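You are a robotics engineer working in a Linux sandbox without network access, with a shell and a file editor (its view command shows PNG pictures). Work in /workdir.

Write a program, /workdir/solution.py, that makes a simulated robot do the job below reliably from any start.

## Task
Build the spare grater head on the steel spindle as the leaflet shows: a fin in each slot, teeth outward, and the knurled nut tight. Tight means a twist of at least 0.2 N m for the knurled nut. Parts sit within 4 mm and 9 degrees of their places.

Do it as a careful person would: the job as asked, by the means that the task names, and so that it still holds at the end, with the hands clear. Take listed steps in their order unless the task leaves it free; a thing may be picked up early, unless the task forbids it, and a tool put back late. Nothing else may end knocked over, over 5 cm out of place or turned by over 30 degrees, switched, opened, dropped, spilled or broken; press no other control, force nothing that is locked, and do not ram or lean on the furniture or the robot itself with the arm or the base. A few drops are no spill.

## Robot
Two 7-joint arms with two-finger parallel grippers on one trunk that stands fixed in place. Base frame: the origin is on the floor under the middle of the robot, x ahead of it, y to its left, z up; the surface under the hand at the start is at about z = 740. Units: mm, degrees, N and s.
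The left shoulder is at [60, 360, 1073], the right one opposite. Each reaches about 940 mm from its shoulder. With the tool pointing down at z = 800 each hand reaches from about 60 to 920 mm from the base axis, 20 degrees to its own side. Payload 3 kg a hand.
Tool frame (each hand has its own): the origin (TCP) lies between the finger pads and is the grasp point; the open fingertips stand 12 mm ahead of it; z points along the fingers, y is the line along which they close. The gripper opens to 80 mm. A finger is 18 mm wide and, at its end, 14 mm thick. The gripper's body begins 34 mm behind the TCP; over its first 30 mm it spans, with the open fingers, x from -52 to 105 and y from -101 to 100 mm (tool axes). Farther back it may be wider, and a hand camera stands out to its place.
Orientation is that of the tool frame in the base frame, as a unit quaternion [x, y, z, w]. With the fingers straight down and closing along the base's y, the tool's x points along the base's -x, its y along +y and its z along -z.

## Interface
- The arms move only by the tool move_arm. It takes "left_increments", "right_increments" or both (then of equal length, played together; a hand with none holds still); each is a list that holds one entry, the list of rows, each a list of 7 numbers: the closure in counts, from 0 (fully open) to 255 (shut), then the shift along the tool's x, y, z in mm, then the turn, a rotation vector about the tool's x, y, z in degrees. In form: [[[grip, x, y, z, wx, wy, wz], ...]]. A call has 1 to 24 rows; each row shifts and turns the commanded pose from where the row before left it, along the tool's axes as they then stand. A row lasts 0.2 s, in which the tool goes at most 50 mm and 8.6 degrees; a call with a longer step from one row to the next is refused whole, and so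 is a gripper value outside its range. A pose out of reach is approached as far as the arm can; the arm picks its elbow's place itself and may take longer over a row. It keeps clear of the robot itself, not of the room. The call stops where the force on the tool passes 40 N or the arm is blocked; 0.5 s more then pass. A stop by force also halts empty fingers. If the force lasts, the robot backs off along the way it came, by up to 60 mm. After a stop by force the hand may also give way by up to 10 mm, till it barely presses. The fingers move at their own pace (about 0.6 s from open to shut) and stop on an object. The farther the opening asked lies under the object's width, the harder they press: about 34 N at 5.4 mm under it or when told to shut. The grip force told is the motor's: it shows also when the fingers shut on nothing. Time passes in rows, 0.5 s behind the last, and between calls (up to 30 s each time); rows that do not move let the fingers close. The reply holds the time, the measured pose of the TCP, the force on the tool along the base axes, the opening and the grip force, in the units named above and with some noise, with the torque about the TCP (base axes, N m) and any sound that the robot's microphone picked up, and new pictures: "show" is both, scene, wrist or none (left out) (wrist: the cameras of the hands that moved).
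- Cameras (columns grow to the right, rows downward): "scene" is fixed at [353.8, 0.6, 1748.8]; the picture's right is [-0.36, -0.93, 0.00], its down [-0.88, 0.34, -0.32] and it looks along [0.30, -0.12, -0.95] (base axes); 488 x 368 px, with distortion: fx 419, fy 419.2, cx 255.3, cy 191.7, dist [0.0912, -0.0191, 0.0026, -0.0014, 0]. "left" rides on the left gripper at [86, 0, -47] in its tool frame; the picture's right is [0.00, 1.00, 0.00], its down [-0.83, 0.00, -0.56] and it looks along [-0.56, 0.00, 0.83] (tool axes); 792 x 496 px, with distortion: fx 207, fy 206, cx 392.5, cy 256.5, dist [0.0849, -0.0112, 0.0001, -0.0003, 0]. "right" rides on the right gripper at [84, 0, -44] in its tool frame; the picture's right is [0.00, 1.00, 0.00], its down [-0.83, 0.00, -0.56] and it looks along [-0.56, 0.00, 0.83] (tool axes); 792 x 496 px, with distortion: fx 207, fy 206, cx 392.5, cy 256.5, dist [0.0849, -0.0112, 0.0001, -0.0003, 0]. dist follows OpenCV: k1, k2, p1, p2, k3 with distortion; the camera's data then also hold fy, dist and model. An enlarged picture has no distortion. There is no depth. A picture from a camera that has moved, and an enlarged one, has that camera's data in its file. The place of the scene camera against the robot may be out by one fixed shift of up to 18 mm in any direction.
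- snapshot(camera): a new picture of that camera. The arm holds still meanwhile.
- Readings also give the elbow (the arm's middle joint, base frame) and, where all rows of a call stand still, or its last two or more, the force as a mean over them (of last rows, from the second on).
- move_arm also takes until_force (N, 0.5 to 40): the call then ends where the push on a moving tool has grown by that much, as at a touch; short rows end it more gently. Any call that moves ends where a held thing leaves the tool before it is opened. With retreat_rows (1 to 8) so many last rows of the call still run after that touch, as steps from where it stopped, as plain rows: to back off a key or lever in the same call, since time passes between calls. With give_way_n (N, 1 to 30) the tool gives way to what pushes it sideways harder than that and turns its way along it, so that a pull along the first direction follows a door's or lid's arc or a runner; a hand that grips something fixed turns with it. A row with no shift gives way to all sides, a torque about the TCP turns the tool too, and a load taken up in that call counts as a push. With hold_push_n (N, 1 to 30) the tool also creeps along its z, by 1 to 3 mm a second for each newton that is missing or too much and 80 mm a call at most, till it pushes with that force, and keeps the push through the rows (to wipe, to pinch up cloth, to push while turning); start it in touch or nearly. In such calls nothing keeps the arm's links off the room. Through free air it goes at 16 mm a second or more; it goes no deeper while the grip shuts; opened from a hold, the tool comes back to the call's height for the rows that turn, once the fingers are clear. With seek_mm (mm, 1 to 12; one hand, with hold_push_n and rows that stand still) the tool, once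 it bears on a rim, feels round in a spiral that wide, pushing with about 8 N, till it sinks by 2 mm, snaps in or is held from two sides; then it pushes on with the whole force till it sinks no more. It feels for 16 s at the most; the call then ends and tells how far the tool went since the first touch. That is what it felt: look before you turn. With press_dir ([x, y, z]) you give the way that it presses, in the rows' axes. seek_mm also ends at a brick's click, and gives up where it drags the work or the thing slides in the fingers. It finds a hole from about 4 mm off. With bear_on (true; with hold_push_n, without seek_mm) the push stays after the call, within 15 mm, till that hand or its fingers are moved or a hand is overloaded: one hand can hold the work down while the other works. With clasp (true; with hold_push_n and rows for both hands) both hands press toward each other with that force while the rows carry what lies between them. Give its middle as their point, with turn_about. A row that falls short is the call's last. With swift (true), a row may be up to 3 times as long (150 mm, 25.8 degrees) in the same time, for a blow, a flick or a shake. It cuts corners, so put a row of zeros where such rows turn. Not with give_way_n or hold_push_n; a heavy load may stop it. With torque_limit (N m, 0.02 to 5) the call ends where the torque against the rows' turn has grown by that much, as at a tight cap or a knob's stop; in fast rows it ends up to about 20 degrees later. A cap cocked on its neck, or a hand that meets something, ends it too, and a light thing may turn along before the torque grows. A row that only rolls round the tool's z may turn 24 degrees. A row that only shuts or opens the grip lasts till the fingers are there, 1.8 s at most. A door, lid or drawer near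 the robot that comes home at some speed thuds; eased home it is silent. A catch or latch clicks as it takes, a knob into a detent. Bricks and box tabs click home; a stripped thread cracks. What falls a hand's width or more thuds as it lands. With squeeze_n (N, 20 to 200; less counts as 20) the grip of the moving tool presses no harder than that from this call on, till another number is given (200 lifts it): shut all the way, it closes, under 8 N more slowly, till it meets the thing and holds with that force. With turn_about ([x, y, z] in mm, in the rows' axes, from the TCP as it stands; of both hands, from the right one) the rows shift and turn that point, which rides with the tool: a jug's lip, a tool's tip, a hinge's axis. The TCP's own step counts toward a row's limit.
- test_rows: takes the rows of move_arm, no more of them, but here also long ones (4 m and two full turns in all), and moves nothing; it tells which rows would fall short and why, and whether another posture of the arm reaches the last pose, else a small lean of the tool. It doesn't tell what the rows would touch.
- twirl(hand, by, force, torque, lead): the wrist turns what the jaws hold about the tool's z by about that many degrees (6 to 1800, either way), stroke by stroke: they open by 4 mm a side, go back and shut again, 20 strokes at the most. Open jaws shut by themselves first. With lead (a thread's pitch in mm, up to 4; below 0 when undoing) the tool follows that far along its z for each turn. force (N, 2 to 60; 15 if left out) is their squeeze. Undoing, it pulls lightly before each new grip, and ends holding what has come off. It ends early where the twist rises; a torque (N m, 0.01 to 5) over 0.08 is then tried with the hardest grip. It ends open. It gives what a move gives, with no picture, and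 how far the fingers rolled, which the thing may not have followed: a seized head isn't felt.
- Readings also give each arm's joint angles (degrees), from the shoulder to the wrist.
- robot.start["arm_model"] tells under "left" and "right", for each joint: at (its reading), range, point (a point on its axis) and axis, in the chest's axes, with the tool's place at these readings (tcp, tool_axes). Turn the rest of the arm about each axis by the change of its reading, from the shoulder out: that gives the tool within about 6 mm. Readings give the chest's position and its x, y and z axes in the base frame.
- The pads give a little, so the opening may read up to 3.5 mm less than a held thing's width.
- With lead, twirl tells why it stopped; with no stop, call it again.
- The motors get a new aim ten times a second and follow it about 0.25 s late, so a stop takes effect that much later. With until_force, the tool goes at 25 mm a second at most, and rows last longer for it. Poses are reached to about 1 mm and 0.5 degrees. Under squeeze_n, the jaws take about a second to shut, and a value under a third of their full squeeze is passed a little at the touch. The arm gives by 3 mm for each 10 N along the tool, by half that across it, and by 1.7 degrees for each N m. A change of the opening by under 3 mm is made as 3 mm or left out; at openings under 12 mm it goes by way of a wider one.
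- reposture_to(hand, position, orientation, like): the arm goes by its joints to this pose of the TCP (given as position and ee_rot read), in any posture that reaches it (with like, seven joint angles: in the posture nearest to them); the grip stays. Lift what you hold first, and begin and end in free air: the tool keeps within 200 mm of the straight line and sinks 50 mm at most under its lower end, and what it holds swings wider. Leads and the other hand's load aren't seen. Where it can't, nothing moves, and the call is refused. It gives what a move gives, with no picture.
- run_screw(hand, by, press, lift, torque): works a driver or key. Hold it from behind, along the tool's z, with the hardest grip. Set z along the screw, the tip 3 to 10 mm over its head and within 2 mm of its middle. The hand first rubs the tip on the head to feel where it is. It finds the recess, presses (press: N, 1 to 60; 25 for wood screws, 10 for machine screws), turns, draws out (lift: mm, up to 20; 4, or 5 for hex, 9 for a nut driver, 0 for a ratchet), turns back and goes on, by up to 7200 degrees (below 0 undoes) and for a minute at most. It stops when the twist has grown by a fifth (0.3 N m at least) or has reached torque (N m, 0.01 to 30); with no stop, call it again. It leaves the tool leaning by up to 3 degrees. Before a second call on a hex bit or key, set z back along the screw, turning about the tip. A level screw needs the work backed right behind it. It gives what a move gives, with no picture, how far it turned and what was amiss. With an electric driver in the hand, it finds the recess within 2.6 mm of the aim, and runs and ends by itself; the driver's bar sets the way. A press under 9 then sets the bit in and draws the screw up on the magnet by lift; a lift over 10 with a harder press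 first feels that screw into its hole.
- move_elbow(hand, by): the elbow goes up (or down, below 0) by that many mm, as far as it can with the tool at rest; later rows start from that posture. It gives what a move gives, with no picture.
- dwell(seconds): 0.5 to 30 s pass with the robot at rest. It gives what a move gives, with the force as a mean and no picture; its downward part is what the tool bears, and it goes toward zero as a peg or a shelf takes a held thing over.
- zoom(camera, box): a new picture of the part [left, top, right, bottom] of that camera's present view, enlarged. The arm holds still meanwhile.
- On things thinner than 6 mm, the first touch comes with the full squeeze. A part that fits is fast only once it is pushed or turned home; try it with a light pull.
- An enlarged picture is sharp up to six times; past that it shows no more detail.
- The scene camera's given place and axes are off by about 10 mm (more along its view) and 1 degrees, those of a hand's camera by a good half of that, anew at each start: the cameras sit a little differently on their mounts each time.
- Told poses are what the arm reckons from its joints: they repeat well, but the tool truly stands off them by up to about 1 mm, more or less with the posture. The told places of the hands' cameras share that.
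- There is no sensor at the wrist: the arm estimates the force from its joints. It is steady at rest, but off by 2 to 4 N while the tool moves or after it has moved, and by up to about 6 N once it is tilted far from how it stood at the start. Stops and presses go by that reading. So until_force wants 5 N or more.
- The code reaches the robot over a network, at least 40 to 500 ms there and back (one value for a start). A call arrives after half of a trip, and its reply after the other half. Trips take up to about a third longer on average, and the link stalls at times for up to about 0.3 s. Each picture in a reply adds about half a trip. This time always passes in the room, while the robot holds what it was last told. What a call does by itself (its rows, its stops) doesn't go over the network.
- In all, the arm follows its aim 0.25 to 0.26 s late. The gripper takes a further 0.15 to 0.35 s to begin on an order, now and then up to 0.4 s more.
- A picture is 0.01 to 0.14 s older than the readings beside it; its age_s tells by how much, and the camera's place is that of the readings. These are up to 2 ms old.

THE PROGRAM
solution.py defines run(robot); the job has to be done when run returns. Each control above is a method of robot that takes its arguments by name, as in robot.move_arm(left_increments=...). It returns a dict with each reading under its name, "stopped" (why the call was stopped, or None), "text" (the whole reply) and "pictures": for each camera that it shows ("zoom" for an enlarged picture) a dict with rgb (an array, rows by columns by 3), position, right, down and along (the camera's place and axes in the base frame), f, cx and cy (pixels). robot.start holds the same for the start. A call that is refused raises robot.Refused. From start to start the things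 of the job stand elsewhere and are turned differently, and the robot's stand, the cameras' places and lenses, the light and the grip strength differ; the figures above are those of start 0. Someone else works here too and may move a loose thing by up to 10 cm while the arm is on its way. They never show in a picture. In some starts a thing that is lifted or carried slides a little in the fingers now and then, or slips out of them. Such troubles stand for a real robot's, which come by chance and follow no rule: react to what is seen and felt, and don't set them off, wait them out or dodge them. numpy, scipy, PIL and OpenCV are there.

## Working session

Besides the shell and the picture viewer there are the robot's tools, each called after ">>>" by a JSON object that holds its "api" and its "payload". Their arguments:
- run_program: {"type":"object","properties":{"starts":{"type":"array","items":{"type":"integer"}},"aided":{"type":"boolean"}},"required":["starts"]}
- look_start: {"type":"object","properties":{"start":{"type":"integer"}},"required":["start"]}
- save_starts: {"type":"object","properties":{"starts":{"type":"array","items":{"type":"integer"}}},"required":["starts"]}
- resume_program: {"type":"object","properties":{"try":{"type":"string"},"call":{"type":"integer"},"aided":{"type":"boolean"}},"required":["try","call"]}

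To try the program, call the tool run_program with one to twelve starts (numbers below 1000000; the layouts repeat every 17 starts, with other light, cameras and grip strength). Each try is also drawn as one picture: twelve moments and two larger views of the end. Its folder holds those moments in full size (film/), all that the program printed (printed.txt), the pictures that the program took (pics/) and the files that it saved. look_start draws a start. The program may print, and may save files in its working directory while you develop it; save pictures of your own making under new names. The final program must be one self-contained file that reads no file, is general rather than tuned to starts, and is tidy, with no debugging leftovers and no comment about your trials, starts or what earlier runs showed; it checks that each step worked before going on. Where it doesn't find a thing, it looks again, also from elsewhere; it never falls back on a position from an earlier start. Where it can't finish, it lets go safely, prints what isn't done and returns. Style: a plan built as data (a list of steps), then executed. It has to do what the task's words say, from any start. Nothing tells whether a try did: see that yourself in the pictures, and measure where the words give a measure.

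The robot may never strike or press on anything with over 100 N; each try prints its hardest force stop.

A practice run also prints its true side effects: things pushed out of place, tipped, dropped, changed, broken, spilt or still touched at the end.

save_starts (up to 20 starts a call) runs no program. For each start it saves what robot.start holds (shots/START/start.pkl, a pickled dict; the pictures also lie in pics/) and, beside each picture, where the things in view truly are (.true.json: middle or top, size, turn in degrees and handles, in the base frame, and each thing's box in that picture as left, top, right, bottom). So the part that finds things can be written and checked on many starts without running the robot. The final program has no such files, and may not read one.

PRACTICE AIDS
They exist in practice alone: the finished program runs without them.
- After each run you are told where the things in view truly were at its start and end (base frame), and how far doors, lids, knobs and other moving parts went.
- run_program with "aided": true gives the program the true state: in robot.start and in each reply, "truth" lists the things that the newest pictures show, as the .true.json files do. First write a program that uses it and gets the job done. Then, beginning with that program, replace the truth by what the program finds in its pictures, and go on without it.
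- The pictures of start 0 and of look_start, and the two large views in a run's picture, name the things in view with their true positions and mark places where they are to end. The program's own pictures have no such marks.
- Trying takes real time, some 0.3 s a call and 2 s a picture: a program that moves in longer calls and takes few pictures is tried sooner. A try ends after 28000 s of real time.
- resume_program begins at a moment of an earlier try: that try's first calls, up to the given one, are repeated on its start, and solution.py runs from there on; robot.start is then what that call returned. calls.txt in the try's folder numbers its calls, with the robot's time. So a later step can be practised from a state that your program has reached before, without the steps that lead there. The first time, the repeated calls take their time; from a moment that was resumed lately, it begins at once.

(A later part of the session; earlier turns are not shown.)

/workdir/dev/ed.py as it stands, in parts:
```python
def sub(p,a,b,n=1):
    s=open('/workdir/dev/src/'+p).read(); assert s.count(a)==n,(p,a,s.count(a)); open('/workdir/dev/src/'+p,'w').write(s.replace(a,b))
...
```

```bash
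cd /workdir/dev; cat src/h_look.py src/i_parts.py
```

```text
# ---------------------------------------------------------------- looking

def around(place, radius, top, bottom=0):
    return carry(place, lattice((-radius, -radius, bottom), (radius, radius, top), 200))


class Lookout(Cell):
    SURVEY = {'right': ((520, -260, 1080, 0, 20), (760, -220, 1080, 120, 25)),
              'left': ((520, 120, 1080, 0, 20), (760, 120, 1080, -120, 25))}

    def find_cameras(self):
        """Finds where each camera sits on its hand, from how it sees the finger pads."""
        for hand in self.hands:
            self.park(hand)
            hand.posture = list(hand.joints)
        for hand in self.hands:
            views = []
            for opening in (24, 80):
                hand.jaws(opening)
                views.insert(0, hand.zoom(carry(hand.tool, lattice((-14, -opening / 2 - 22, -14), (14, opening / 2 + 22, 18), 200))))
                keep('pads', views[0])  #DEV

            def scene(numbers, count=2):
                return [(view, pads(view.opening), inverse(hand.told_mount @ nudge(numbers))) for view in views[:count]]

            start = max(([0, 0, depth, 0, 0, 0] for depth in range(-33, 34, 3)),
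                        key=lambda numbers: Sight(*scene(numbers)[0]).hunt(110)[1])
            numbers, _ = fit(lambda numbers: scene(numbers, 1), start, [6, 6, 4, 0.3, 0.3, 0.3], hunt=110)
            numbers, share = fit(scene, numbers, [6, 6, 4, 0.4, 0.4, 0.4], hunt=20)
            log('pads', hand.side, numbers, share)  #DEV
            if share < 0.4:
                raise Trouble(f'the {hand.side} camera does not show the finger pads')
            hand.mount, hand.pad_views = hand.told_mount @ nudge(numbers), views

    def survey(self):
        """Looks over the whole table from four places, other ones each time."""
        shift = 30 * heading(110 * self.bench.surveys) * (self.bench.surveys > 0)
        self.bench.surveys += 1
        views = []
        for hand in self.hands[::-1]:
            hand.jaws(80)
            for pose in self.SURVEY[hand.side]:
                self.travel(hand, np.add(pose, [*shift, 0, 0]))
                views.append(hand.snapshot())
                keep('survey', views[-1])  #DEV
        self.bench.read(views)
        log('survey', {getattr(k, 'name', k): np.round([*v[:3, 3], yaw_of(v)], 1).tolist() for k, v in self.bench.places.items()})  #DEV

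    def find_spindle(self):
        """Looks at the spindle's stand from several sides, which also settles the cameras' places."""
        for hand in self.hands:
            stand = self.bench.place_of('stand')
            views = []
            for turn, lean, back in ((-65, 0, 222), (0, -8, 294), (65, 0, 222), (10, 0, 130)):
                ways = [Way(hand, [pose_for(stand[:3, 3] - back * heading(yaw) + [0, 0, 277], hand.mount[:3, 3], yaw, lean)],
                            finger_points(80, 80), rank)
                        for rank, yaw in enumerate(bearing(stand[:3, 3] - hand.shoulder) + np.linspace(turn, turn / 2, 4))]
                with suppress(NoWay):
                    self.travel(hand, self.choose(ways, self.bench.heights(), "a view of the spindle's stand").poses[0])
                    views.append(hand.zoom(around(stand, 48, 32)))
                    keep('foot', views[-1])  #DEV

            def scene(numbers):
                mount = hand.mount @ nudge(numbers[:6])
                return ([(view, pads(view.opening), inverse(mount)) for view in hand.pad_views]
                        + [(view, STAND_SHAPE, inverse(view.tool @ mount) @ frame(numbers[6:9] + astray, numbers[9]))
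                           for view, astray in zip(views, numbers[10:].reshape(-1, 3))])

            start = np.r_[np.zeros(6), stand[:3, 3], yaw_of(stand), np.zeros(3 * len(views))]
            numbers, share = fit(scene, start, np.r_[3, 3, 3, 0.7, 0.7, 0.7, 5, 5, 3, 3, np.full(3 * len(views), 0.4)], hunt=40)
            log('stand', hand.side, numbers[:10], share, len(views))  #DEV
            if share < 0.35 or len(views) < 2:
                del self.bench.places['stand']
                raise Trouble("the spindle's stand is not where it seemed to be")
            hand.mount = hand.mount @ nudge(numbers[:6])
            self.bench.places['stand'] = frame(numbers[6:9], numbers[9])
            self.bench.table = numbers[8]

    def look_along(self, way, points):
        """Pictures of some points from the first two poses of a way."""
        self.travel(way.hand, way.poses[0])
        views = [way.hand.zoom(points)]
        for pose in way.poses[1:2]:
            way.hand.go(pose)
            views.append(way.hand.zoom(points))
        return views

    def look_from(self, eyes, points, what):
        """Pictures of some points from above.  eyes(yaw) lists sets of places for the camera, the best first."""
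        ways = [Way(hand, [pose_for(eye, hand.mount[:3, 3], yaw, lean) for eye in places], finger_points(80, 0), 500 * rank)
                for hand in self.hands for lean in (0, 12) for yaw in hand.yaws(points[0], 20) for rank, places in enumerate(eyes(yaw))]
        for way in ways:
            way.rank += np.linalg.norm((way.poses[0] - way.hand.pose) * [1, 1, 1, 3, 3]) + 4000 * max(0, way.strain - 0.93)
        return self.look_along(self.choose(ways, self.bench.heights(), 'a view of ' + what), points)

    def look_down(self, radius, height):
        """A picture from straight above the spindle, of a ring of this radius at this height."""
        eye = self.bench.on_spindle(TIP + 100)[:3, 3]
        return self.look_from(lambda yaw: [[eye]], carry(self.bench.on_spindle(height), disc(radius)), 'the spindle')[0]

    def look_at(self, point):
        """Two pictures of a place on the table, from above and a little to either side."""
        def eyes(yaw):
            return [carry(frame(point, yaw), [(-50, -35, height), (-50, 35, height)]) for height in (150, 190, 240)]

        views = self.look_from(eyes, carry(frame(point), disc(90)), 'the table')
        for view in views: keep('look at', view, guess=point)  #DEV
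        return views


# ---------------------------------------------------------------- handling things that lie flat or askew

class Handling(Lookout):
    @staticmethod
    def shut_on(hand, hold, width, within):
        opening = hand.opening
        hand.jaws(0)
        log('shut', hand.opening, hand.reading[hand.side + '_gripper_force'], hold.numbers, hand.tool[:3, 3], hand.reading['clock'])  #DEV
        if abs(hand.opening - width) > within:
            hand.jaws(opening)
            raise Trouble('the fingers did not shut on the part')
        hand.hold = hold

    def set_down(self, hand, suits=lambda place: True):
        """Puts what a hand holds on a free part of the table.  Gives its frame there."""
        hold = hand.hold
        places = [(rank, yaw, frame(spot, yaw + hold.numbers[4])) for rank, spot in enumerate(self.bench.free_spots()) for yaw in hand.yaws(spot, 30)]
        ways = [Way(hand, [hold.pose(place[:3, 3] + [0, 0, 14], yaw)], np.vstack([finger_points(80, 0), hold.points]), rank, place)
                for rank, yaw, place in places if suits(place)]
        for way in ways:
            way.rank += 100 * max(0, way.strain - 0.88)
        way = self.choose(ways, self.bench.heights(), 'a free place')
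        self.travel(hand, way.poses[0])
        hand.sink(16)
        hand.release(min(80, hand.opening + 16))
        hand.rise(40)
        return way.thing

    @staticmethod
    def pinch_way(hand, point, yaw, width, rank=0):
        """The fingertips down to just above this point of a flat thing's underside."""
        return Way(hand, [np.r_[point + [0, 0, FINGERTIP + lift], yaw, 0] for lift in (70, 30, 5)], finger_points(width + 8, width), rank, width)

    @staticmethod
    def pinch(way, thing, place, bulk):
        """Lifts a flat thing by its edges, with the fingertips pressed on what it lies on."""
        hand, width = way.hand, way.thing
        hand.settle(way.poses[-1], within=0.6)
        if hand.sink(11, shift=1):
            raise Trouble('the fingertips found nothing to bear on')
        hand.press()
        hand.ask(width - 2)
        hand.press(rows=8, squeeze_n=20)
        log('pinch', hand.opening, hand.reading[hand.side + '_gripper_force'], hand.tool[:3, 3], hand.reading['clock'])  #DEV
        if hand.reading[hand.side + '_gripper_force'] > 6 and abs(hand.opening - width) < 2.5:
            flush = frame((0, 0, hand.tool[2, 3] - FINGERTIP - carry(place, bulk)[:, 2].min()))
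            hand.hold = Hold.of(thing, hand.tool, flush @ place, bulk)
        hand.rise(30, shift=5)
        if not hand.hold:
            raise Trouble('the fingertips did not catch the flat part')

    def drag(self, top, bulk, merit, without=()):
        """Presses the shut fingertips on a thing's top and draws it to where there is more room.

        merit(shift) tells how much else speaks for a shift.  Gives the shift made.
        """
        room, ways = self.bench.room(without), []
        for turn, length in product(range(0, 360, 30), (40, 80, 120)):
            shift = length * heading(turn)
            rank = length / 10 - merit(shift) - sum(min(20, room[cells_of(bulk + share * shift)].min()) for share in (0.3, 0.6, 1))
            end = np.r_[(top + shift)[:2], self.bench.table + 5]
            ways += [Way(hand, [pose_for(point, (0, 0, FINGERTIP), yaw, lean) for point in (top + [0, 0, 10], top + [0, 0, 3], end)],
                         finger_points(0, 0), rank - lean, shift)
                     for hand in self.hands for lean in (0, -15) for yaw in hand.yaws(top, 45)]
        way = self.choose(ways, self.bench.heights(without), 'draw a part out')
        hand = way.hand
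        hand.jaws(0)
        self.travel(hand, way.poses[0])
        hand.sink(20, shift=1.5)
        log('drag', way.thing, hand.tool[:3, 3], top)  #DEV
        hand.press(rows=3)
        hand.press(way.thing, rows=24)
        log('  dragged', hand.tool[:3, 3], hand.reading['stopped'])  #DEV
        hand.rise(30)
        hand.jaws(80)
        return way.thing


# ---------------------------------------------------------------- the round parts

def spiral(pitch, rings):
    """Offsets to try, the nearest first."""
    return [pitch * ring * heading(turn) for ring in range(rings + 1)
            for turn in np.linspace(0, 360, max(1, 6 * ring), endpoint=False)]


@dataclass
class Grip:
    """A hand and its lean; for a part bound for the spindle, also the ways to put it on."""
    hand: Hand
    lean: float
    onward: list = None


class PartWork(Handling):
    tight = False

    @staticmethod
    def grasp_pose(part, place, yaw, lean):
        """The fingers' pose round a part, with its axis through the middle of the pads."""
        pose = pose_for(place[:3, 3], (0, 0, 5), yaw, lean)
        return raised(pose, place[2, 3] + part.toe - carry(tool_frame(pose), finger_points(0, 0))[:, 2].min())

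    def mounting_ways(self, hand, hold, yaws):
        """Two places to see the spindle's end from, then above it and down on it."""
        part = hold.thing
        for yaw in yaws:
            above, down = (hold.pose(self.bench.on_spindle(height)[:3, 3], yaw) for height in (TIP + 4, part.let_go))
            looks = [above + [*(0.7 * above[4] * heading(yaw) + side * heading(yaw + 90) + [0, 0, 12]), 0, 0] for side in (-40, 40)]
            yield Way(hand, [*looks, above, down], finger_points(part.width + 12, part.width))

    def mounting_grips(self, part):
        """The grips with which a part can go on the spindle."""
        heights, grips = self.bench.heights(['spindle', part]), []
        for hand, lean in product(self.hands, part.leans):
            hold = Hold.of(part, tool_frame(self.grasp_pose(part, frame(), 0, lean)), frame(), part.bulk)
            ways = self.mounting_ways(hand, hold, hand.yaws(self.bench.on_spindle()[:3, 3], 5 if part.keyed else 15))
            grips.append(Grip(hand, lean, [way for way in ways if self.clearance(way, heights)]))
        return grips

    def grasp_ways(self, part, place, grips):
        """A keyed part has to be taken so that a way onward brings it square with the spindle."""
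        twist = yaw_of(self.bench.on_spindle()) - yaw_of(place)
        for grip in grips:
            for yaw in grip.hand.yaws(place[:3, 3], 5):
                onward = [0] if grip.onward is None else [
                    way.strain for way in grip.onward if not part.keyed or abs(wrap(way.poses[0][3] - yaw - twist, 90)) < 3]
                if onward and self.bench.fingers_fit(part, yaw):
                    pose = self.grasp_pose(part, place, yaw, grip.lean)
                    rank = abs(grip.lean) + 400 * max(0, min(onward) - 0.93, grip.hand.strain(pose) - 0.93)
                    yield Way(grip.hand, [raised(pose, 90), raised(pose, 35), pose], finger_points(part.width + 14, part.width), rank)

    @staticmethod
    def recognise(views, part, guess, spread, hunt):
        place, _ = measure(views, part.shape, guess, spread + [0, 0, 0], hunt)
        if part.keyed:
            place = max((place @ frame(yaw=turn) for turn in range(0, 90, 2)), key=lambda turned: sum(
                Sight(view, part.shape, inverse(view.camera) @ turned).hunt(2)[1] for view in views))
        place, share = measure(views, part.shape, place, [2, 2, 2, 0, 0, 2], hunt=0)
        face = carry(place, disc(0.7 * part.shape.radius) + [0, 0, part.shape.height])
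        return place, share * (part_colour(views[-1], face) == part.colours[0])

    def look_closely(self, part, way):
        """Measures a part from the first two poses of a way to it."""
        place = self.bench.place_of(part)
        views = self.look_along(way, around(place, part.shape.radius + 10, part.shape.height + 5, -5))
        for view in views: keep('find ' + part.name, view, guess=place)  #DEV
        place, share = self.recognise(views, part, place, [8, 8, 2], hunt=90)
        log('found', part.name, place[:3, 3], yaw_of(place), share)  #DEV
        if share < 0.45:
            raise Trouble(f'the {part.name} is not where it was')
        self.bench.places[part] = place
        return place

    def reach_round(self, part, grips):
        """Brings the open fingers round a part with one of these grips."""
        for _ in range(4):
            heights = self.bench.heights([part] + ['spindle'] * self.bench.is_on_spindle(part))
            plan = self.choose(self.grasp_ways(part, self.bench.place_of(part), grips), heights, f'the {part.name}')
            hand, room = plan.hand, min(4, self.clearance(plan, heights))
            hand.jaws(part.width + 14)
            for way in self.grasp_ways(part, self.look_closely(part, plan), grips):
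                same = way.hand is hand and np.array_equal(way.poses[0][3:], plan.poses[0][3:])
                if same and way.rank < plan.rank + 8 and self.clearance(way, heights) >= room:
                    hand.settle(raised(way.poses[-1], 26), within=0.8)
                    if not hand.sink(26, shift=4):
                        raise Trouble(f'the fingers met something on their way to the {part.name}')
                    return hand
        raise NoWay(f'there is no room round the {part.name}')

    def take(self, part, grips):
        hand = self.reach_round(part, grips)
        self.shut_on(hand, Hold.of(part, hand.tool, self.bench.places[part], part.bulk), part.width - 1.5, 2)
        del self.bench.places[part]
        hand.rise(20, shift=10)
        return hand

    def put_aside(self, hand):
        part = hand.hold.thing
        self.bench.places[part] = self.set_down(hand)

    def shift(self, part):
        self.put_aside(self.busy_hand() or self.take(part, [Grip(hand, lean) for hand in self.hands for lean in range(-25, 46, 5)]))

    def make_room(self, part):
        """Shifts a part to a free place if the growing head would keep the hands from it."""
        if not self.busy_hand():
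            heights = self.bench.foreseen(part).heights([part])
            if any(self.clearance(way, heights) >= 6 for way in self.grasp_ways(part, self.bench.place_of(part), self.mounting_grips(part))):
                return
        self.shift(part)

    def fetch(self, part):
        """Picks a part up so that it can go on the spindle; where that takes more room, shifts it first."""
        grips = self.mounting_grips(part)
        try:
            return self.take(part, grips)
        except NoWay:
            if part.toe < 0:
                raise
        self.shift(part)
        return self.take(part, grips)

    def look_at_hold(self, hand, shape, spread):
        """Finds how the thing sits in the fingers now."""
        hold = hand.hold
        view = hand.zoom((carry(hand.tool, hold.points)[:, None] + around(frame(), 4, 4, -4)).reshape(-1, 3))
        keep('hold ' + getattr(hold.thing, 'name', 'fin'), view, hold=hold.numbers)  #DEV
        numbers, share = fit(lambda n: [(view, shape, inverse(hand.mount) @ Hold.frame_for(n))], hold.numbers, spread, hunt=40)
        log('hold', numbers - hold.numbers, share, hand.opening)  #DEV
        return numbers, share

    def find_tip(self, way):
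        """Measures the spindle's end from the first two poses of a way to it."""
        stand = self.bench.on_spindle()
        views = self.look_along(way, around(stand, 14, TIP + 6, TIP - 35))
        for view in views: keep('tip', view, guess=stand)  #DEV
        lowest = max([TIP - 50] + [part.seat + part.shape.height for part in self.bench.mounted] + [132] * bool(self.bench.filled))
        axis, share = measure(views, spindle_shape(lowest + 1), stand, [1.5, 1.5, 1, 0, 0, 0])
        log('tip', axis[:3, 3] - stand[:3, 3], share)  #DEV
        if share < 0.3:
            raise Trouble("the spindle's end is not where it was")
        return axis

    def thread(self, hand):
        """Takes the held part down the spindle."""
        hold, part, stand = hand.hold, hand.hold.thing, self.bench.on_spindle()
        yaws = hand.yaws(stand[:3, 3], 90, yaw_of(stand) - hold.numbers[4]) if part.keyed else hand.yaws(stand[:3, 3], 15)
        try:
            way = self.choose(self.mounting_ways(hand, hold, yaws), self.bench.heights(['spindle']), 'the spindle')
        except NoWay:
            self.put_aside(hand)
            raise
        axis = self.find_tip(way)
        hand.go(way.poses[2])
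        hold.numbers, share = self.look_at_hold(hand, part.shape, [2, 0.1, 1.5, 4, 3])
        if share < 0.3 or part is NUT and (abs(hold.numbers[0]) > 1.8 or abs(hold.numbers[3]) > 2.5):
            self.put_aside(hand)
            raise Trouble(f'the {part.name} does not sit right in the fingers')
        yaw = way.poses[2][3]
        yaw += wrap(yaw_of(stand) - yaw - hold.numbers[4], 90) * part.keyed
        height = TIP + 3
        for offset in spiral(0.7, 2):
            hand.settle(hold.pose(carry(axis, (0, 0, height)) + offset, yaw), hold.numbers[:3], 1.5 * (height > TIP))
            hand.sink(height - part.let_go + 1.5)
            height = (hand.tool @ hold.frame)[2, 3] - axis[2, 3]
            log('down', offset, (hand.tool @ hold.frame - axis)[:2, 3], height, bool(hand.reading['stopped']), hand.reading[hand.side + '_wrist_force'])  #DEV
            if height < part.let_go + 1.5:
                return
            height += 2
            hand.rise(2)
        hand.rise(TIP + 10 - height)
        raise Trouble(f'the {part.name} does not go down the spindle')

    def put_on(self, part):
        hand = self.busy_hand() or self.fetch(part)
        self.thread(hand)
        hand.release(part.width + 10)
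        hand.rise(20, shift=10)

    def screw_on(self, part):
        if self.bench.is_on_spindle(part):
            hand = self.reach_round(part, [Grip(hand, 0) for hand in self.hands])
        else:
            hand = self.busy_hand() or self.fetch(part)
            self.thread(hand)
            hand.hold = None
        for _ in range(16):
            hand.reading = self.robot.twirl(hand=hand.side, by=1800, lead=1.0, torque=0.3, force=15)
            log('twirl', hand.tool[:3, 3], hand.opening, hand.reading['text'].split('chest axes')[-1][50:])  #DEV
            self.tight = any(words in hand.reading['text'] for words in ('rose to the torque', 'too hard'))
            if self.tight:
                break
        hand.resync()
        hand.jaws(part.width + 14)
        hand.rise(20, shift=10)

    def is_seated(self, part):
        """Sees whether a part lies on its seat.  Notes its place if it is on the spindle at all."""
        view = self.look_down(part.shape.radius + 12, part.seat + part.shape.height + 8)
        keep('seat ' + part.name, view, guess=self.bench.on_spindle(part.seat))  #DEV
        for height in np.arange(part.seat, min(part.seat + 30, TIP + 1), 5):
            place, share = self.recognise([view], part, self.bench.on_spindle(height), [1, 1, 3], hunt=30)
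            above = place[2, 3] - self.bench.table - part.seat
            log('seat', part.name, place[:3, 3] - self.bench.on_spindle(part.seat)[:3, 3], yaw_of(place), share)  #DEV
            if share > 0.5 and above > -4:
                self.bench.places[part] = place
                return above < 4.5
        return False

    def is_on(self, part):
        if not self.is_seated(part) or part is NUT and not self.tight:
            return False
        place = self.bench.places.pop(part)
        self.bench.mounted.append(part)
        if part is HUB:
            self.bench.hub = place @ frame(yaw=-90 * round(yaw_of(place) / 90))
        return True
```

```bash
cd /workdir/dev; cat src/j_fins.py src/k_job.py; cat x_head.py; cat x_ret.py
```

```text
# ---------------------------------------------------------------- the fins

def lying_fin(middle, yaw, roll, pitch=0.0):
    """A fin with its length along a yaw; at a roll of 0 or 180 it lies flat."""
    return frame(middle, yaw, 90 + pitch) @ frame(yaw=90 + roll) @ frame(-FIN_MIDDLE)


class FinWork(Handling):
    GRIPS = ((180, 0), (180, 3), (0, 0), (180, 6), (180, 9))      # the tool's yaw less the fin's, and its lean
    OFFSETS = sorted(product(np.arange(-3, 5) * 1.3 + 0.4, (-0.8, 0, 0.8)), key=lambda o: abs(o[0]) + 4 * abs(o[1]))
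    LIES = ((0, 0, 0.8), (0, 0, 14.8), (90, 0, 13), (0, 20, 8), (0, -20, 8), (30, 0, 8), (-30, 0, 8))    # roll, pitch, height
    # a point of the fin, the tool's yaw less that of the fin's length, and the width; only the first allows a hand-over
    PINCHES = ((12.9, 21, 0, 25.8), (12.9, 28, 180, 25.8), (3, 28, 90, 56), (3, 28, -90, 56))
    MEETING = (470.0, 0, 1000)

    @staticmethod
    def fin_ways(hand, place, grip, lifts, opening, **more):
        """The fingers on the outer top of a fin that stands upright."""
        turn, lean = grip
        point = carry(place, (21.5, 0, 41 + lean / 2))
        for yaw in hand.yaws(point, 360, yaw_of(place) + turn):
            yield Way(hand, [np.r_[point + [0, 0, lift], yaw, lean] for lift in lifts], finger_points(opening, 0), **more)

    def holder_ways(self, hand, grip):
        places = {fin: self.bench.place_of('holder') @ HOLDER_SLOTS[fin] for fin in self.bench.fins}
        return [way for fin, place in places.items() for way in self.fin_ways(
            hand, place, grip, (75, 25, 0), 14, thing=fin, rank=1000 * self.bench.balks[fin] - hand.outward * place[1, 3])]

    def take_fin(self, angle):
        """Takes a fin from the holder so that it can go into this slot of the hub.  Gives no hand if that fin is gone."""
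        heights, slot = self.bench.heights(['fins']), self.bench.hub @ frame(yaw=angle) @ FIN_IN_HUB
        ways = [way for hand in self.hands for rank, grip in enumerate(self.GRIPS)
                if any(self.clearance(way, heights) for way in self.holder_ways(hand, grip))
                for way in self.fin_ways(hand, slot, grip, (50, 0), 8, rank=rank + (hand.side == 'left') / 2, thing=grip)]
        way = self.choose(ways, self.bench.heights(['spindle']), 'the slot')
        hand, grip = way.hand, way.thing
        way = self.choose(self.holder_ways(hand, grip), heights, 'a fin')
        holder, fin = self.bench.place_of('holder'), way.thing
        hand.jaws(14)
        views = self.look_along(way, carry(holder @ HOLDER_SLOTS[fin], lattice((-22, -35, -4), (36, 35, 58), 200)))
        for view in views: keep('find fin', view, guess=holder, fin=fin)  #DEV
        holder, share = measure(views, Holder(fin), holder, [4, 4, 0.7, 0, 0, 1.5], hunt=50)
        place, fin_share = measure(views, Fin(11), holder @ HOLDER_SLOTS[fin], [0.4, 0.4, 0.2, 0, 0, 0.3], hunt=0)
        log('fin', fin, holder[:3, 3], yaw_of(holder), share, (inverse(holder @ HOLDER_SLOTS[fin]) @ place)[:3, 3], fin_share)  #DEV
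        if fin_share < 0.35 and fin in self.bench.lifted:
            self.bench.fins.remove(fin)
            return None
        self.bench.balks[fin] += 1
        if share < 0.35:
            raise Trouble('the fin holder is not where it was')
        self.bench.places['holder'] = holder
        hand.settle(next(self.fin_ways(hand, place, grip, (23,), 14)).poses[0])
        if not hand.sink(23, shift=4):
            raise Trouble('the fingers met something on their way to a fin')
        self.bench.lifted.add(fin)
        self.shut_on(hand, Hold.of(fin, hand.tool, place, FIN_BULK), 1.5, 0.9)
        self.bench.balks[fin] = 0
        hand.rise(14, shift=5)
        return hand

    @staticmethod
    def over_slot(hand, slot, lift, offset=(0, 0)):
        """The pose that has the held fin so far above its place in a slot."""
        yaw = min(hand.yaws(slot[:3, 3], 360, yaw_of(slot) - hand.hold.numbers[4]), default=None)
        if yaw is None:
            raise NoWay('the wrist does not turn far enough for the slot')
        return hand.hold.pose(carry(slot, (*offset, lift)), yaw)

    def plant_fin(self, hand, base, shape, slot, region):
        """Puts the held fin into a slot of the hub or of the holder.  Gives the frame of that base as it was seen."""
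        hold = hand.hold
        views = self.look_along(Way(hand, [self.over_slot(hand, base @ slot, lift) for lift in (50, 20)], None), region)
        for view in views: keep('base for fin', view, guess=base, slot=slot, hold=hold.numbers)  #DEV
        base, share = measure(views, shape, base, [1.5, 1.5, 0.7, 0, 0, 2], hunt=30)
        log('base', base[:3, 3], yaw_of(base), share)  #DEV
        lift = 17
        for offset in self.OFFSETS:
            hand.settle(self.over_slot(hand, base @ slot, lift, offset), hold.numbers[:3])
            hand.sink(lift + 1, shift=1.5)
            depth = (inverse(base @ slot) @ hand.tool @ hold.frame)[2, 3]
            log('down', np.array(offset), (inverse(base @ slot) @ hand.tool @ hold.frame)[:3, 3], bool(hand.reading['stopped']), hand.reading[hand.side + '_wrist_force'])  #DEV
            if depth < 7:
                hand.release(8)
                hand.rise(25, shift=10)
                return base
            lift = max(depth, 10) + 2
            hand.rise(lift - depth)
        raise Trouble('the fin does not go into its slot')

    def insert_fin(self, angle):
        hand = self.busy_hand()
        while not hand or hand.hold.thing not in self.bench.fins:
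            if hand or not self.bench.fins:
                self.return_fin(hand)
            hand = self.take_fin(angle)
        fin, hub = hand.hold.thing, self.bench.hub
        self.bench.hub = self.plant_fin(hand, hub, HUB_SHAPE, frame(yaw=angle) @ FIN_IN_HUB, around(hub, 29, 15))
        self.bench.fins.remove(fin)

    def is_filled(self, angle):
        """Sees whether a fin stands in a slot: from above it shows its grey rim on the blue hub, or a dark face."""
        view = self.look_down(44, 100)
        keep('seat fin', view, guess=self.bench.hub, angle=angle)  #DEV
        along, across = np.meshgrid(np.arange(18, 23.1, 0.5), np.arange(-7, 7.1, 0.25), indexing='ij')
        rgb = colours_at(view, carry(self.bench.hub @ frame(yaw=angle), np.dstack([along, across, np.full(along.shape, 14)])))
        blueness, light = np.diff(chroma(rgb))[..., 0], rgb[..., 1]
        rim = np.median(blueness.min(1)) < 0.5 * np.median(blueness)
        face = np.median(np.mean(light < 0.7 * np.percentile(light, 85), axis=1)) > 0.35
        log('seat fin', rim, face)  #DEV
        if not (rim or face):
            return False
        self.bench.filled.append(angle)
        return True

    # ------------------------------------------------------------ a fin that was dropped

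    def fin_near(self, point):
        """The frame of a fin that lies or stands near a point of the table, if there is one."""
        guesses = [lying_fin(point + [0, 0, height], yaw, face + roll, pitch)
                   for roll, pitch, height in self.LIES for face in (0, 180) for yaw in range(0, 360, 8)]
        place, share = best_of(self.look_at(point), Fin(0), guesses)
        log('stray', point, carry(place, FIN_MIDDLE), bearing(place[:3, 2]), 'tilt', np.degrees(np.arccos(abs(place[2, 1]))), share)  #DEV
        return place if share > 0.66 else None

    def find_strays(self):
        """Looks for all fins that are neither in the holder nor in the hub."""
        bench = self.bench
        self.survey()
        for point in bench.news([bench.place_of('holder')[:3, 3], *(point for hand in self.hands for point in hand.losses)])[:6]:
            with suppress(Trouble):
                place = self.fin_near(point)
                if place is not None and all(np.linalg.norm(place - known) > 8 for known in bench.strays):
                    bench.strays.append(place)
            if len(bench.strays) + len(bench.filled) == len(SLOT_ANGLES):
                break
        if not bench.strays:
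            raise Trouble('a fin is not to be seen')
        bench.map_clutter()

    def pinch_ways(self, place, pinches):
        return [self.pinch_way(hand, carry(place, (u, 0, v)) - [0, 0, 1], yaw, width, rank)
                for rank, (u, v, turn, width) in enumerate(pinches) for hand in self.hands
                for yaw in hand.yaws(place[:3, 3], 360, bearing(place[:3, 2]) + turn)]

    def pinch_room(self, place, heights):
        """The room for the pinch that allows a hand-over."""
        return max((self.clearance(way, heights) for way in self.pinch_ways(place, self.PINCHES[:1])), default=0)

    def draw_out(self, place):
        """Drags a fin so that it ends flat and in the open.  Gives the point where it should be then.

        One that stands is tipped over sideways; one that leans is drawn by its low end, so that its prop stays.
        """
        heights, middle, bulk = self.bench.heights(), carry(place, FIN_MIDDLE), carry(place, FIN_BULK)
        stands, below = abs(place[2, 1]) < 0.7, np.r_[middle[:2], self.bench.table]
        if bulk[:, 2].min() > self.bench.table + 6 and np.linalg.norm(below - self.bench.on_spindle()[:3, 3]) > 60:
            raise NoWay('the dropped fin lies on something that would be dragged along')

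        def merit(shift):
            sideways = abs(place[:3, 1] @ shift) / np.linalg.norm(shift)
            return 5 * self.pinch_room(lying_fin(below + shift, bearing(place[:3, 2]), 0), heights) + 100 * stands * sideways

        low = 0.7 * middle + 0.3 * bulk[bulk[:, 2] < bulk[:, 2].min() + 3].mean(0) + [0, 0, 3]
        shift = self.drag(np.r_[middle[:2], bulk[:, 2].max()] if stands else low, bulk, merit)
        return below + (15 * shift / np.linalg.norm(shift) if stands else shift)

    def lift_flat_fin(self, place):
        """Pinches a flat fin for a hand-over.  Where there is no room for that, lays it in the open and gives that point."""
        heights = self.bench.heights()
        plan = self.choose(self.pinch_ways(place, self.PINCHES), heights, 'the dropped fin')
        place = lying_fin(carry(place, FIN_MIDDLE), bearing(place[:3, 2]), 180 * (place[2, 1] < 0))
        plan.hand.jaws(plan.thing + 8)
        views = self.look_along(plan, around(frame(carry(place, FIN_MIDDLE)), 36, 0))
        for view in views: keep('flat fin', view, guess=place)  #DEV
        place, share = measure(views, Fin(0), place, [3, 3, 3, 0, 3, 0])
        log('flat fin', carry(place, FIN_MIDDLE), bearing(place[:3, 2]), share, 'pinch', plan.rank)  #DEV
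        way = next((way for way in self.pinch_ways(place, self.PINCHES) if way.hand is plan.hand and way.rank == plan.rank), None)
        if share < 0.4 or not way:
            raise Trouble('the dropped fin is not where it was')
        if not way.rank:
            return self.pinch(way, 'fin', place, FIN_BULK)
        under = frame(carry(place, FIN_MIDDLE) - [0, 0, 1], bearing(place[:3, 2]))
        self.pinch(way, 'flat fin', under, carry(inverse(under) @ place, FIN_BULK))
        return self.set_down(way.hand, lambda there: self.pinch_room(there @ inverse(under) @ place, heights) >= 10)[:3, 3]

    def pinch_stray(self, place):
        for _ in range(5):
            try:
                if abs(place[2, 1]) < 0.98:
                    raise NoWay('the dropped fin does not lie flat')
                point = self.lift_flat_fin(place)
            except NoWay:
                if self.busy_hand():
                    raise
                point = self.draw_out(place)
            if self.busy_hand():
                return self.busy_hand()
            place = self.fin_near(point)
            if place is None:
                break
        raise Trouble('the dropped fin did not come to lie in the open')

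    def hand_over(self, giver):
        """The hand that has a fin by its edges holds it upright, and the other takes it by its faces from above."""
        taker, level = self.other(giver), np.array([*self.MEETING, -90 * giver.outward, 0])
        self.travel(giver, level)
        taker.jaws(24)
        try:
            giver.go(level - [0, 0, 0, 0, 90])
            place = giver.tool @ giver.hold.frame
            view = giver.zoom(around(place, 30, 58))
            keep('offered', view, guess=place)  #DEV
            guess = place  #DEV
            place, share = measure([view], Fin(0), place, [1, 0.5, 3, 3, 3, 1], hunt=40)
            log('offered', (inverse(guess) @ place)[:3].ravel(), share, giver.joints)  #DEV
            if share < 0.35:
                giver.lose()
                raise Trouble('the fin is no longer in the fingertips')
            views, yaw = [], wrap(yaw_of(place), 180)
            for aside, lift in ((45, 75), (45, 35), (0, 35)):
                taker.go(np.r_[carry(place, (21.5, 0, 46 + lift)) + [0, aside * taker.outward, 0], yaw, 0])
                if lift < 50:
                    views.append(taker.zoom(around(place, 30, 60, 25)))
                    keep('taking', views[-1], guess=place)  #DEV
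            guess = place  #DEV
            place, share = measure(views, Fin(33), place, [1.5, 1.5, 1.5, 1, 1, 1])
            log('taking', (inverse(guess) @ place)[:3].ravel(), share)  #DEV
            taker.jaws(12)
            taker.settle(np.r_[carry(place, (21.5, 0, 46)) + [0, 0, 26], wrap(yaw_of(place), 180), 0], within=0.4)
            if not taker.sink(26, shift=3):
                raise Trouble('the fingers met something on their way to the fin')
            self.shut_on(taker, Hold.of('fin', taker.tool, place, FIN_BULK), 1.5, 0.9)
            giver.release(44)
            giver.go(giver.pose + [0, 25 * giver.outward, 0, 0, 0])
        finally:
            for hand, pose in ((taker, raised(taker.pose, self.WAITING[taker.side][2] - taker.pose[2])), (taker, self.WAITING[taker.side]), (giver, level)):
                hand.resync()
                hand.go(pose)
        return taker

    def return_fin(self, hand=None):
        """Brings a fin that was dropped back into the holder."""
        if hand and hand.hold.thing == 'flat fin':
            self.set_down(hand)
        if not self.busy_hand():
            self.find_strays()
            hand = self.pinch_stray(self.bench.strays.pop(0))
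        if abs(hand.hold.numbers[3]) > 45:
            hand = self.hand_over(hand)
        holder, ways = self.bench.place_of('holder'), []
        empty = [fin for fin in range(len(HOLDER_SLOTS)) if fin not in self.bench.fins]
        for fin in empty:
            slot = holder @ HOLDER_SLOTS[fin]
            with suppress(NoWay):
                ways.append(Way(hand, [self.over_slot(hand, slot, lift) for lift in (50, 14)],
                                np.vstack([finger_points(8, 0), hand.hold.points]), abs(slot[1, 3]), fin))
        fin = self.choose(ways, self.bench.heights(), 'the fin holder').thing
        shape = Holder(open_slots=[other for other in empty if other != fin])
        region = carry(holder @ HOLDER_SLOTS[fin], lattice((-22, -48, 0), (36, 48, 10), 200))
        self.bench.places['holder'] = self.plant_fin(hand, holder, shape, HOLDER_SLOTS[fin], region)
        self.bench.fins.append(fin)
        self.bench.lifted.add(fin)


# ---------------------------------------------------------------- the plan

class Job(PartWork, FinWork):
    TRIES = 6

    def withdraw(self):
        for hand in self.hands:
            self.park(hand)

    def recover(self):
        for hand in self.hands:
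            hand.resync()
            log('recover', hand.side, hand.pose, hand.opening, hand.hold is not None)  #DEV
            keep('recover', hand.snapshot())  #DEV
            self.straighten(hand)
        if not self.busy_hand() and self.bench.surveys:
            self.survey()

    def carry_out(self, step):
        """Does a step till its check says that it worked.  Tells whether it did."""
        for attempt in range(self.TRIES):
            try:
                if attempt:
                    self.recover()
                    if step.check and not self.busy_hand() and step.check(self, *step.arguments):
                        return True
                step.action(self, *step.arguments)
                if not step.check or step.check(self, *step.arguments):
                    return True
                raise Trouble('the check did not show it done')
            except (Trouble, self.robot.Refused) as trouble:
                print(f'Could not {step.name}: {trouble}.')
                log(f'TROUBLE {step.name}: {trouble}.')  #DEV
        return False

    def give_up(self):
        """Puts down what is held and takes the hands away."""
        for hand in self.hands:
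            with suppress(Trouble, self.robot.Refused):
                hand.resync()
                if hand.hold:
                    (self.put_aside if hand.hold.thing in PARTS else self.return_fin)(hand)
            with suppress(Trouble, self.robot.Refused):
                self.straighten(hand)
                self.park(hand)


@dataclass
class Step:
    name: str
    action: object
    check: object = None        # the actions without one raise Trouble where they fail
    arguments: tuple = ()


PLAN = [Step('find the cameras', Job.find_cameras),
        Step('look over the table', Job.survey),
        Step('find the spindle', Job.find_spindle),
        Step('make room round the knurled nut', Job.make_room, None, (NUT,)),
        Step('make room round the nose cap', Job.make_room, None, (CAP,)),
        Step('put on the brass plate', Job.put_on, Job.is_on, (PLATE,)),
        Step('put on the slotted hub', Job.put_on, Job.is_on, (HUB,)),
        *(Step(f'put a fin in the slot at {angle} degrees', Job.insert_fin, Job.is_filled, (angle,)) for angle in SLOT_ANGLES),
        Step('put on the nose cap', Job.put_on, Job.is_on, (CAP,)),
        Step('put on the red washer', Job.put_on, Job.is_on, (WASHER,)),
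        Step('screw the knurled nut tight', Job.screw_on, Job.is_on, (NUT,)),
        Step('take the hands away', Job.withdraw)]


def run(robot):
    job = Job(robot)
    for index, step in enumerate(PLAN):
        log('==', step.name)  #DEV
        if not job.carry_out(step):
            job.give_up()
            print('Not done:', '; '.join(left.name for left in PLAN[index:]))
            return
    print('The grater head is built.')

class Resumed:
    def __init__(s, r, st):
        s.r = r; base = pickle.load(open(f'/workdir/shots/{st}/start.pkl', 'rb'))
        s.start = {**base, **{k: v for k, v in r.start.items() if k != 'pictures'}, 'pictures': {}}
    def __getattr__(s, k): return getattr(s.r, k)
def resumed_job(robot, st, run):
    job = Job(Resumed(robot, st))
    for r in pickle.load(open(f'/workdir/runs/{run}/rec.pkl', 'rb')):
        job.hands[r['side'] == 'left'].mount = r['mount']
    return job
def true_fins(robot, cam):
    return [t for t in robot.snapshot(camera=cam)['truth'] if t['name'] == 'toothed fin']
def nearest_fin(robot, hand, p):
    t = min(true_fins(robot, hand.side), key=lambda t: np.linalg.norm(np.subtract(t['centre'], p)))
    return t['centre'], t['yaw'], t['tilt'], t['foot_top_z']
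def _run(robot):
    job = resumed_job(robot, 7, '019_start7'); b = job.bench; b.fins = []
    for h in job.hands: job.park(h); h.posture = list(h.joints)
    job.survey(); b.first_oddity *= 0
    pts = [np.array(eval(l[4:l.index(']') + 1])) for l in open('/workdir/runs/019_start7/log.txt') if l.startswith('FIN')]
    F = {}
    for i, p in enumerate(pts[:6]):
        p[2] = 740; F[i] = job.fin_near(p)
    F[6] = lying_fin(np.array([591., -186, 756]), 105, 0); F[7] = lying_fin(np.array([606., -169, 755]), 66, 0)
    b.strays = [f for f in F.values() if f is not None]; b.map_clutter()
    for i, todo in ((3, 'drag'), (0, 'all'), (1, 'drag'), (4, 'relay'), (5, 'drag')):
        log('=== stray', i, todo)
        place = F.pop(i); b.strays = [f for f in F.values() if f is not None]
        try:
            if todo == 'drag': F[i] = job.fin_near(job.draw_out(place))
            if todo == 'relay':
                job.PINCHES = (Job.PINCHES[0], Job.PINCHES[2], Job.PINCHES[3]); ch = job.choose
                job.choose = lambda ways, h, what: ch([w for w in ways if what != 'the dropped fin' or w.rank], h, what)
                F[i] = job.fin_near(job.lift_flat_fin(place)); job.choose = ch
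            if todo == 'all': job.return_fin(job.pinch_stray(place))
        except (Trouble, robot.Refused) as t:
            log('TROUBLE', t)
            for h in job.hands: h.resync(); keep('recover', h.snapshot())
```

```bash
cd /workdir/dev; cat rec.py lib.py ed.py sum.py pics.py build.sh; ls . ../runs
```

```text
# ---- dev only: records every view and a log
import pickle, traceback, time
np.set_printoptions(precision=2, suppress=True, linewidth=250)
REC, LOG, TRUTH = [], [], [None]
def log(*a):
    LOG.append(' '.join('%.2f' % x if isinstance(x, float) else str(x).replace('\n', ' / ') for x in a))
def keep(tag, v, **kw):
    ok, buf = cv2.imencode('.png', v.rgb)
    L = v.lens
    REC.append(dict(tag=tag, side=v.hand.side, png=buf, tool=v.tool, opening=v.opening, told_mount=v.hand.told_mount, mount=v.hand.mount,
                    f=L.focal, c=L.centre, dist=L.distortion, line=len(LOG), truth=TRUTH[0], **kw))
    return v
class Spy:
    def __init__(s, r): s.r = r; s.n = 0
    def __getattr__(s, k):
        a = getattr(s.r, k)
        if k in ('start', 'Refused'): return a
        def f(**kw):
            o = a(**kw); s.n += 1
            if k in ('zoom', 'snapshot'): TRUTH[0] = o.get('truth')
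            tail = o.get('text', '').split('chest axes')[-1][50:]
            odd = {q: o[q] for q in o if 'sound' in q and o[q]}
            if k == 'move_arm' and ((o.get('stopped') and 'until_force' not in kw) or odd): log('!! call', s.n, o.get('stopped'), odd, tail[:300])
            return o
        return f
_run = run
def run(robot):
    try: _run(Spy(robot))
    except Exception: log('CRASH', traceback.format_exc()); print(traceback.format_exc()[-600:])
    finally:
        log('cpu', time.process_time())
        pickle.dump(REC, open('rec.pkl', 'wb')); open('log.txt', 'w').write('\n'.join(LOG) + '\n')
import sys, pickle, glob, numpy as np, cv2, importlib.util, os
sys.path.insert(0, '/workdir/dev')
from mont import mont
np.set_printoptions(precision=2, suppress=True, linewidth=170)
def load_src():
    g = {}
    for f in sorted(glob.glob('/workdir/dev/src/*.py')):
        exec(compile(open(f).read(), f, 'exec'), g)
    return g
import types
_m = types.ModuleType('sol'); sys.modules['sol'] = _m
for _f in sorted(glob.glob('/workdir/dev/src/*.py')):
    exec(compile(open(_f).read(), _f, 'exec'), _m.__dict__)
S = _m; _m.log = lambda *a: None
globals().update({k: v for k, v in _m.__dict__.items() if not k.startswith('__')})
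class FakeHand:
    pass
def views(run, use_mount=False):
    REC = pickle.load(open(f'{run}/rec.pkl', 'rb')); hands = {}; out = []; T = None
    for r in REC:
        if 'png' not in r:
            if r['tag'] == 'truth': T = r['T']
            continue
        if r['side'] not in hands:
            h = hands[r['side']] = FakeHand(); h.side = r['side']; h.told_mount = r['told_mount']; h.mount = r['told_mount']
        h = hands[r['side']]; h.opening = r['opening']
        if use_mount: h.mount = r['mount']
        C = r['tool'] @ h.told_mount
        pic = dict(rgb=cv2.imdecode(r['png'], 1), position=C[:3, 3], right=C[:3, 0], down=C[:3, 1], along=C[:3, 2], f=r['f'][0], fy=r['f'][1], cx=r['c'][0], cy=r['c'][1], dist=r['dist'])
        v = S.View(h, pic); v.tag = r['tag']; v.rec = r; out.append(v)
    return out, hands, T
def bgr(v): return v.rgb[:, :, ::-1].copy()
def dots(im, uv, col=(0, 0, 255), r=1):
    for u, v in uv:
        if abs(u) < 5000 and abs(v) < 5000: cv2.circle(im, (int(round(u * 4)), int(round(v * 4))), int(4 * r), col, -1, cv2.LINE_AA, 2)
    return im
def label(im, t):
    im = np.ascontiguousarray(im); cv2.putText(im, t, (4, 22), 0, 0.75, (0, 255, 255), 2); return im
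class FakeRobot:
    Refused = RuntimeError
    def __init__(s, st): s.start = pickle.load(open(f'/workdir/shots/{st % 17}/start.pkl', 'rb'))
    def test_rows(s, **k): return {'text': 'every row is in reach'}
def offline(run, which=-1):
    """A Job with the bench as a recorded survey shows it."""
    st = int(run.split('start')[-1]); V, H, _ = views(run, True)
    job = S.Job(FakeRobot(st)); job.park = lambda h: None
    for h in job.hands:
        if h.side in H: h.mount = H[h.side].mount
    sv = [v for v in V if v.tag == 'survey']; n = len(sv) // 4; which %= n
    job.bench.read(sv[4 * which:4 * which + 4])
    return job, V
def hmap(h, lo=740, hi=1000):
    return cv2.applyColorMap(np.clip((h[::-1, ::-1] - lo) / (hi - lo) * 255, 0, 255).astype(np.uint8), cv2.COLORMAP_TURBO)
def sub(p,a,b,n=1):
    s=open('/workdir/dev/src/'+p).read(); assert s.count(a)==n,(p,a,s.count(a)); open('/workdir/dev/src/'+p,'w').write(s.replace(a,b))
def between(p,a,z,b):
    s=open('/workdir/dev/src/'+p).read(); assert s.count(a)==1,(p,a,s.count(a)); i=s.index(a); j=s.index(z,i) if z else len(s)
    open('/workdir/dev/src/'+p,'w').write(s[:i]+b+s[j:])
import sys,glob,re
for d in sorted(glob.glob(f'/workdir/runs/{sys.argv[1]}_start*')):
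    L=open(d+'/log.txt').read().split('\n'); print('##',d.split('/')[-1],'lifts',sum(l.startswith('shut') for l in L),'downs',sum(l.startswith('down') for l in L),L[-2][:20])
    step=last=''
    for l in L:
        if l.startswith('=='): step=l[3:]
        if l.startswith('shut'): last=l
        if l.startswith('SLIP'): print('  ',l,'| from',last[last.rindex('['):])
        if l.startswith(('TROUBLE','CRASH')) or l.startswith('!!') and 'left the tool' not in l: print('  ',l[:150] if l[0]!='C' else l[-300:])
        if l.startswith('hold'):
            v=[float(x) for x in re.search(r'\[(.*?)\]',l)[1].split()]
            if max(abs(v[0]),abs(v[2]))>1.6 or abs(v[3])>2: print('   slid?',step,l)
        if l.startswith('seat') and '[' in l and (float(l.split()[-1])<0.4 or abs(float(re.search(r'\[(.*?)\]',l)[1].split()[2])-1.5)>2): print('   seat?',step,l)
        if l.startswith('twirl') and 'strokes' in l and 'call it again' not in l and len(sys.argv)>2: print('  ',l[:260])
from lib import *
V,H,T=views(sys.argv[1],True)
ims=[label(bgr(v),v.tag+' '+v.hand.side[0]) for v in V if v.tag.startswith(tuple(sys.argv[2].split(',')))]
sl=slice(*[int(a) if a else None for a in (sys.argv[5] if len(sys.argv)>5 else ':').split(':')])
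print(len(ims)); mont(ims[sl],'tmp/m.png',int(sys.argv[3]),int(sys.argv[4]))
#!/bin/bash
cd /workdir
if [ "$1" = final ]; then cat dev/src/*.py | grep -v '#DEV$' > solution.py; else cat dev/src/*.py dev/rec.py > solution.py; fi
python3 -m py_compile solution.py && wc -l solution.py
.:
base.py
base2.py
build.sh
collect.py
ed.py
fit0.py
layouts.py
lib.py
mont.py
pics.py
rec.py
show.sh
src
src_028
sum.py
t1.py
t10.py
t11.py
t12.py
t13.py
t14.py
t15.py
t16.py
t17.py
t18.py
t19.py
t2.py
t20.py
t21.py
t22.py
t23.py
t24.py
t25.py
t3.py
t4.py
t5.py
t6.py
t7.py
t8.py
t9.py
x_drop.py
x_head.py
x_look.py
x_pinch.py
x_ret.py

../runs:
002_start0
003_start0
004_start0
005_start0
006_start0
007_start0
008_start0
009_start1
010_start1
011_start1
012_start0
012_start9
013_start0
013_start1
013_start10
013_start11
013_start12
013_start2
013_start3
013_start4
013_start5
013_start6
013_start7
013_start8
014_start1
015_start0
015_start1
016_start1
017_start0
017_start13
017_start9
018_start0
018_start13
018_start7
018_start9
019_start16
019_start7
020_start16
021_start16
022_start12
022_start13
022_start14
022_start15
022_start16
022_start3
023_start16
023_start3
024_start16
024_start3
025_start20
025_start33
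026_start16
027_start7
028_start17
028_start19
028_start21
028_start22
028_start23
028_start25
029_start16
030_start7
```

```bash
cd /workdir/dev; python3 - <<'E'
from ed import *
sub('j_fins.py','share > 0.66','share > 0.6')
E
cd /workdir; cat runs/030_start7/log.txt | cut -c1-220 | tail -30; cat dev/src/*.py dev/rec.py dev/x_head.py dev/x_ret.py > solution.py; python3 -m py_compile solution.py
```

```text
  peaks red [0.91]
  peaks gold [0.99, 0.4, 0.37]
survey {'holder': [566.0, -64.0, 740.0, -166.0], 'stand': [734.0, -94.0, 740.0, -0.0], 'rest': [782.0, 14.0, 740.0, 2.0], 'drain disc': [772.0, 186.0, 740.0, -0.0], 'brass plate': [826.0, 12.0, 758.0, -0.0], 'slotted hub
chose a view of the table left [505.31  97.26 837.72  20.     0.  ] clear 16 of 186 strain 0.82
at left [529.25  31.48 837.72  20.     0.  ] [-0.9, 30.6, 35.3, 121.2, -29.3, 36.6, 74.8] 380.20
stray [487.  52. 740.] [486.68  52.52 747.83] -164.06 tilt 21.14 0.97
chose a view of the table left [508.31  49.26 837.72  20.     0.  ] clear 16 of 186 strain 0.80
at left [532.25 -16.52 837.72  20.     0.  ] [4.9, 34.8, 34.4, 114.1, -29.8, 40.3, 78.2] 388.30
stray [490.   4. 740.] [489.24   4.05 753.49] -163.21 tilt 89.91 0.83
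chose a view of the table left [ 530.01 -111.36  821.67   40.     12.  ] clear 16 of 109 strain 0.91
elbow 92.51 52.95
at left [ 575.01 -164.98  821.67   40.     12.  ] [30.9, 53.5, 16.9, 76.6, -2.0, 52.8, 82.5] 399.80
stray [ 538. -152.  740.] [ 537.65 -151.77  741.87] -101.10 tilt 2.25 0.93
chose a view of the table left [466.01 -37.36 821.67  40.    12.  ] clear 16 of 177 strain 0.78
elbow 59.67 59.67
elbow 59.92 59.78
at left [511.01 -90.98 821.67  40.    12.  ] [25.3, 37.7, 18.8, 106.0, 0.8, 39.6, 79.8] 412.10
stray [474. -78. 740.] [473.96 -76.97 750.71] 174.71 tilt 88.38 0.64
chose a view of the table left [567.01 -12.36 821.67  40.    12.  ] clear 16 of 187 strain 0.87
elbow 58.63 58.63
elbow 52.23 52.18
at left [612.01 -65.98 821.67  40.    12.  ] [22.7, 46.9, 15.6, 87.8, 0.2, 49.5, 73.5] 424.40
stray [575. -53. 740.] [574.72 -52.69 755.7 ] 66.61 tilt 1.03 0.80
chose a view of the table left [ 534.6  -163.54  821.67   60.     12.  ] clear 16 of 94 strain 0.94
elbow 53.78 53.78
at left [ 595.22 -198.54  821.67   60.     12.  ] [36.8, 58.5, 11.1, 66.5, 3.2, 52.9, 100.2] 436.00
stray [ 556. -199.  740.] [ 555.89 -199.29  748.44] -160.20 tilt 25.30 0.76
=== stray 3 drag
CRASH Traceback (most recent call last): /   File "solution.py", line 1847, in run /     try: _run(Spy(robot)) /          ~~~~^^^^^^^^^^^^ /   File "solution.py", line 1882, in _run /     if todo == 'drag': F[i] = job.fi
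cpu 44.77
```

>>> {"api": "resume_program", "payload": {"try": "019_start7", "call": 268, "aided": true}}

```text
start 7: the program ran to its end; ended at 655 s after 192 calls; force stops 0; side effects: none; picture: runs/031_start7/film.png
truly, at the start (base frame, mm): brass back plate middle [819.0, 17.0, 760.0], turned 3.0 degrees; slotted hub middle [687.0, -353.0, 747.0], turned 97.0 degrees; toothed fin middle [528.0, 63.0, 772.0], turned -166.0 degrees; toothed fin middle [537.0, 26.0, 772.0], turned -166.0 degrees; toothed fin middle [547.0, -11.0, 772.0], turned -166.0 degrees; toothed fin middle [556.0, -48.0, 772.0], turned -166.0 degrees; toothed fin middle [565.0, -85.0, 772.0], turned -166.0 degrees; toothed fin middle [575.0, -122.0, 772.0], turned -166.0 degrees; toothed fin middle [584.0, -158.0, 772.0], turned -166.0 degrees; toothed fin middle [593.0, -195.0, 772.0], turned -166.0 degrees; nose cap middle [775.0, -236.0, 749.0], turned -135.0 degrees; fibre washer middle [745.0, 14.0, 759.0], turned 3.0 degrees; knurled nut middle [600.0, -269.0, 750.0], turned -121.0 degrees; perforated sleeve middle [645.0, 235.0, 769.0], turned 0.0 degrees; steel cup middle [605.0, 345.0, 757.0], turned 0.0 degrees; drain disc middle [775.0, 190.0, 755.0], turned 0.0 degrees
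truly, at the end (base frame, mm): brass back plate middle [819.0, 17.0, 760.0], turned 3.0 degrees; slotted hub middle [687.0, -353.0, 747.0], turned 97.0 degrees; toothed fin middle [406.0, 89.0, 741.0], turned 106.0 degrees; toothed fin middle [485.0, 7.0, 741.0], turned -73.0 degrees; toothed fin middle [538.0, -152.0, 741.0], turned 169.0 degrees; toothed fin middle [472.0, -108.0, 741.0], turned 90.0 degrees; toothed fin middle [451.0, -329.0, 741.0], turned 179.0 degrees; toothed fin middle [497.0, -234.0, 741.0], turned 107.0 degrees; toothed fin middle [593.0, -185.0, 756.0], turned -164.0 degrees; toothed fin middle [609.0, -164.0, 755.0], turned 157.0 degrees; nose cap middle [775.0, -236.0, 749.0], turned -135.0 degrees; fibre washer middle [745.0, 14.0, 759.0], turned 3.0 degrees; knurled nut middle [600.0, -269.0, 750.0], turned -121.0 degrees; fin holder middle [569.0, -59.0, 747.0], turned -76.0 degrees; steel spindle middle [735.0, -95.0, 825.0], turned -90.0 degrees; washer rest middle [785.0, 16.0, 749.0], turned -87.0 degrees
```

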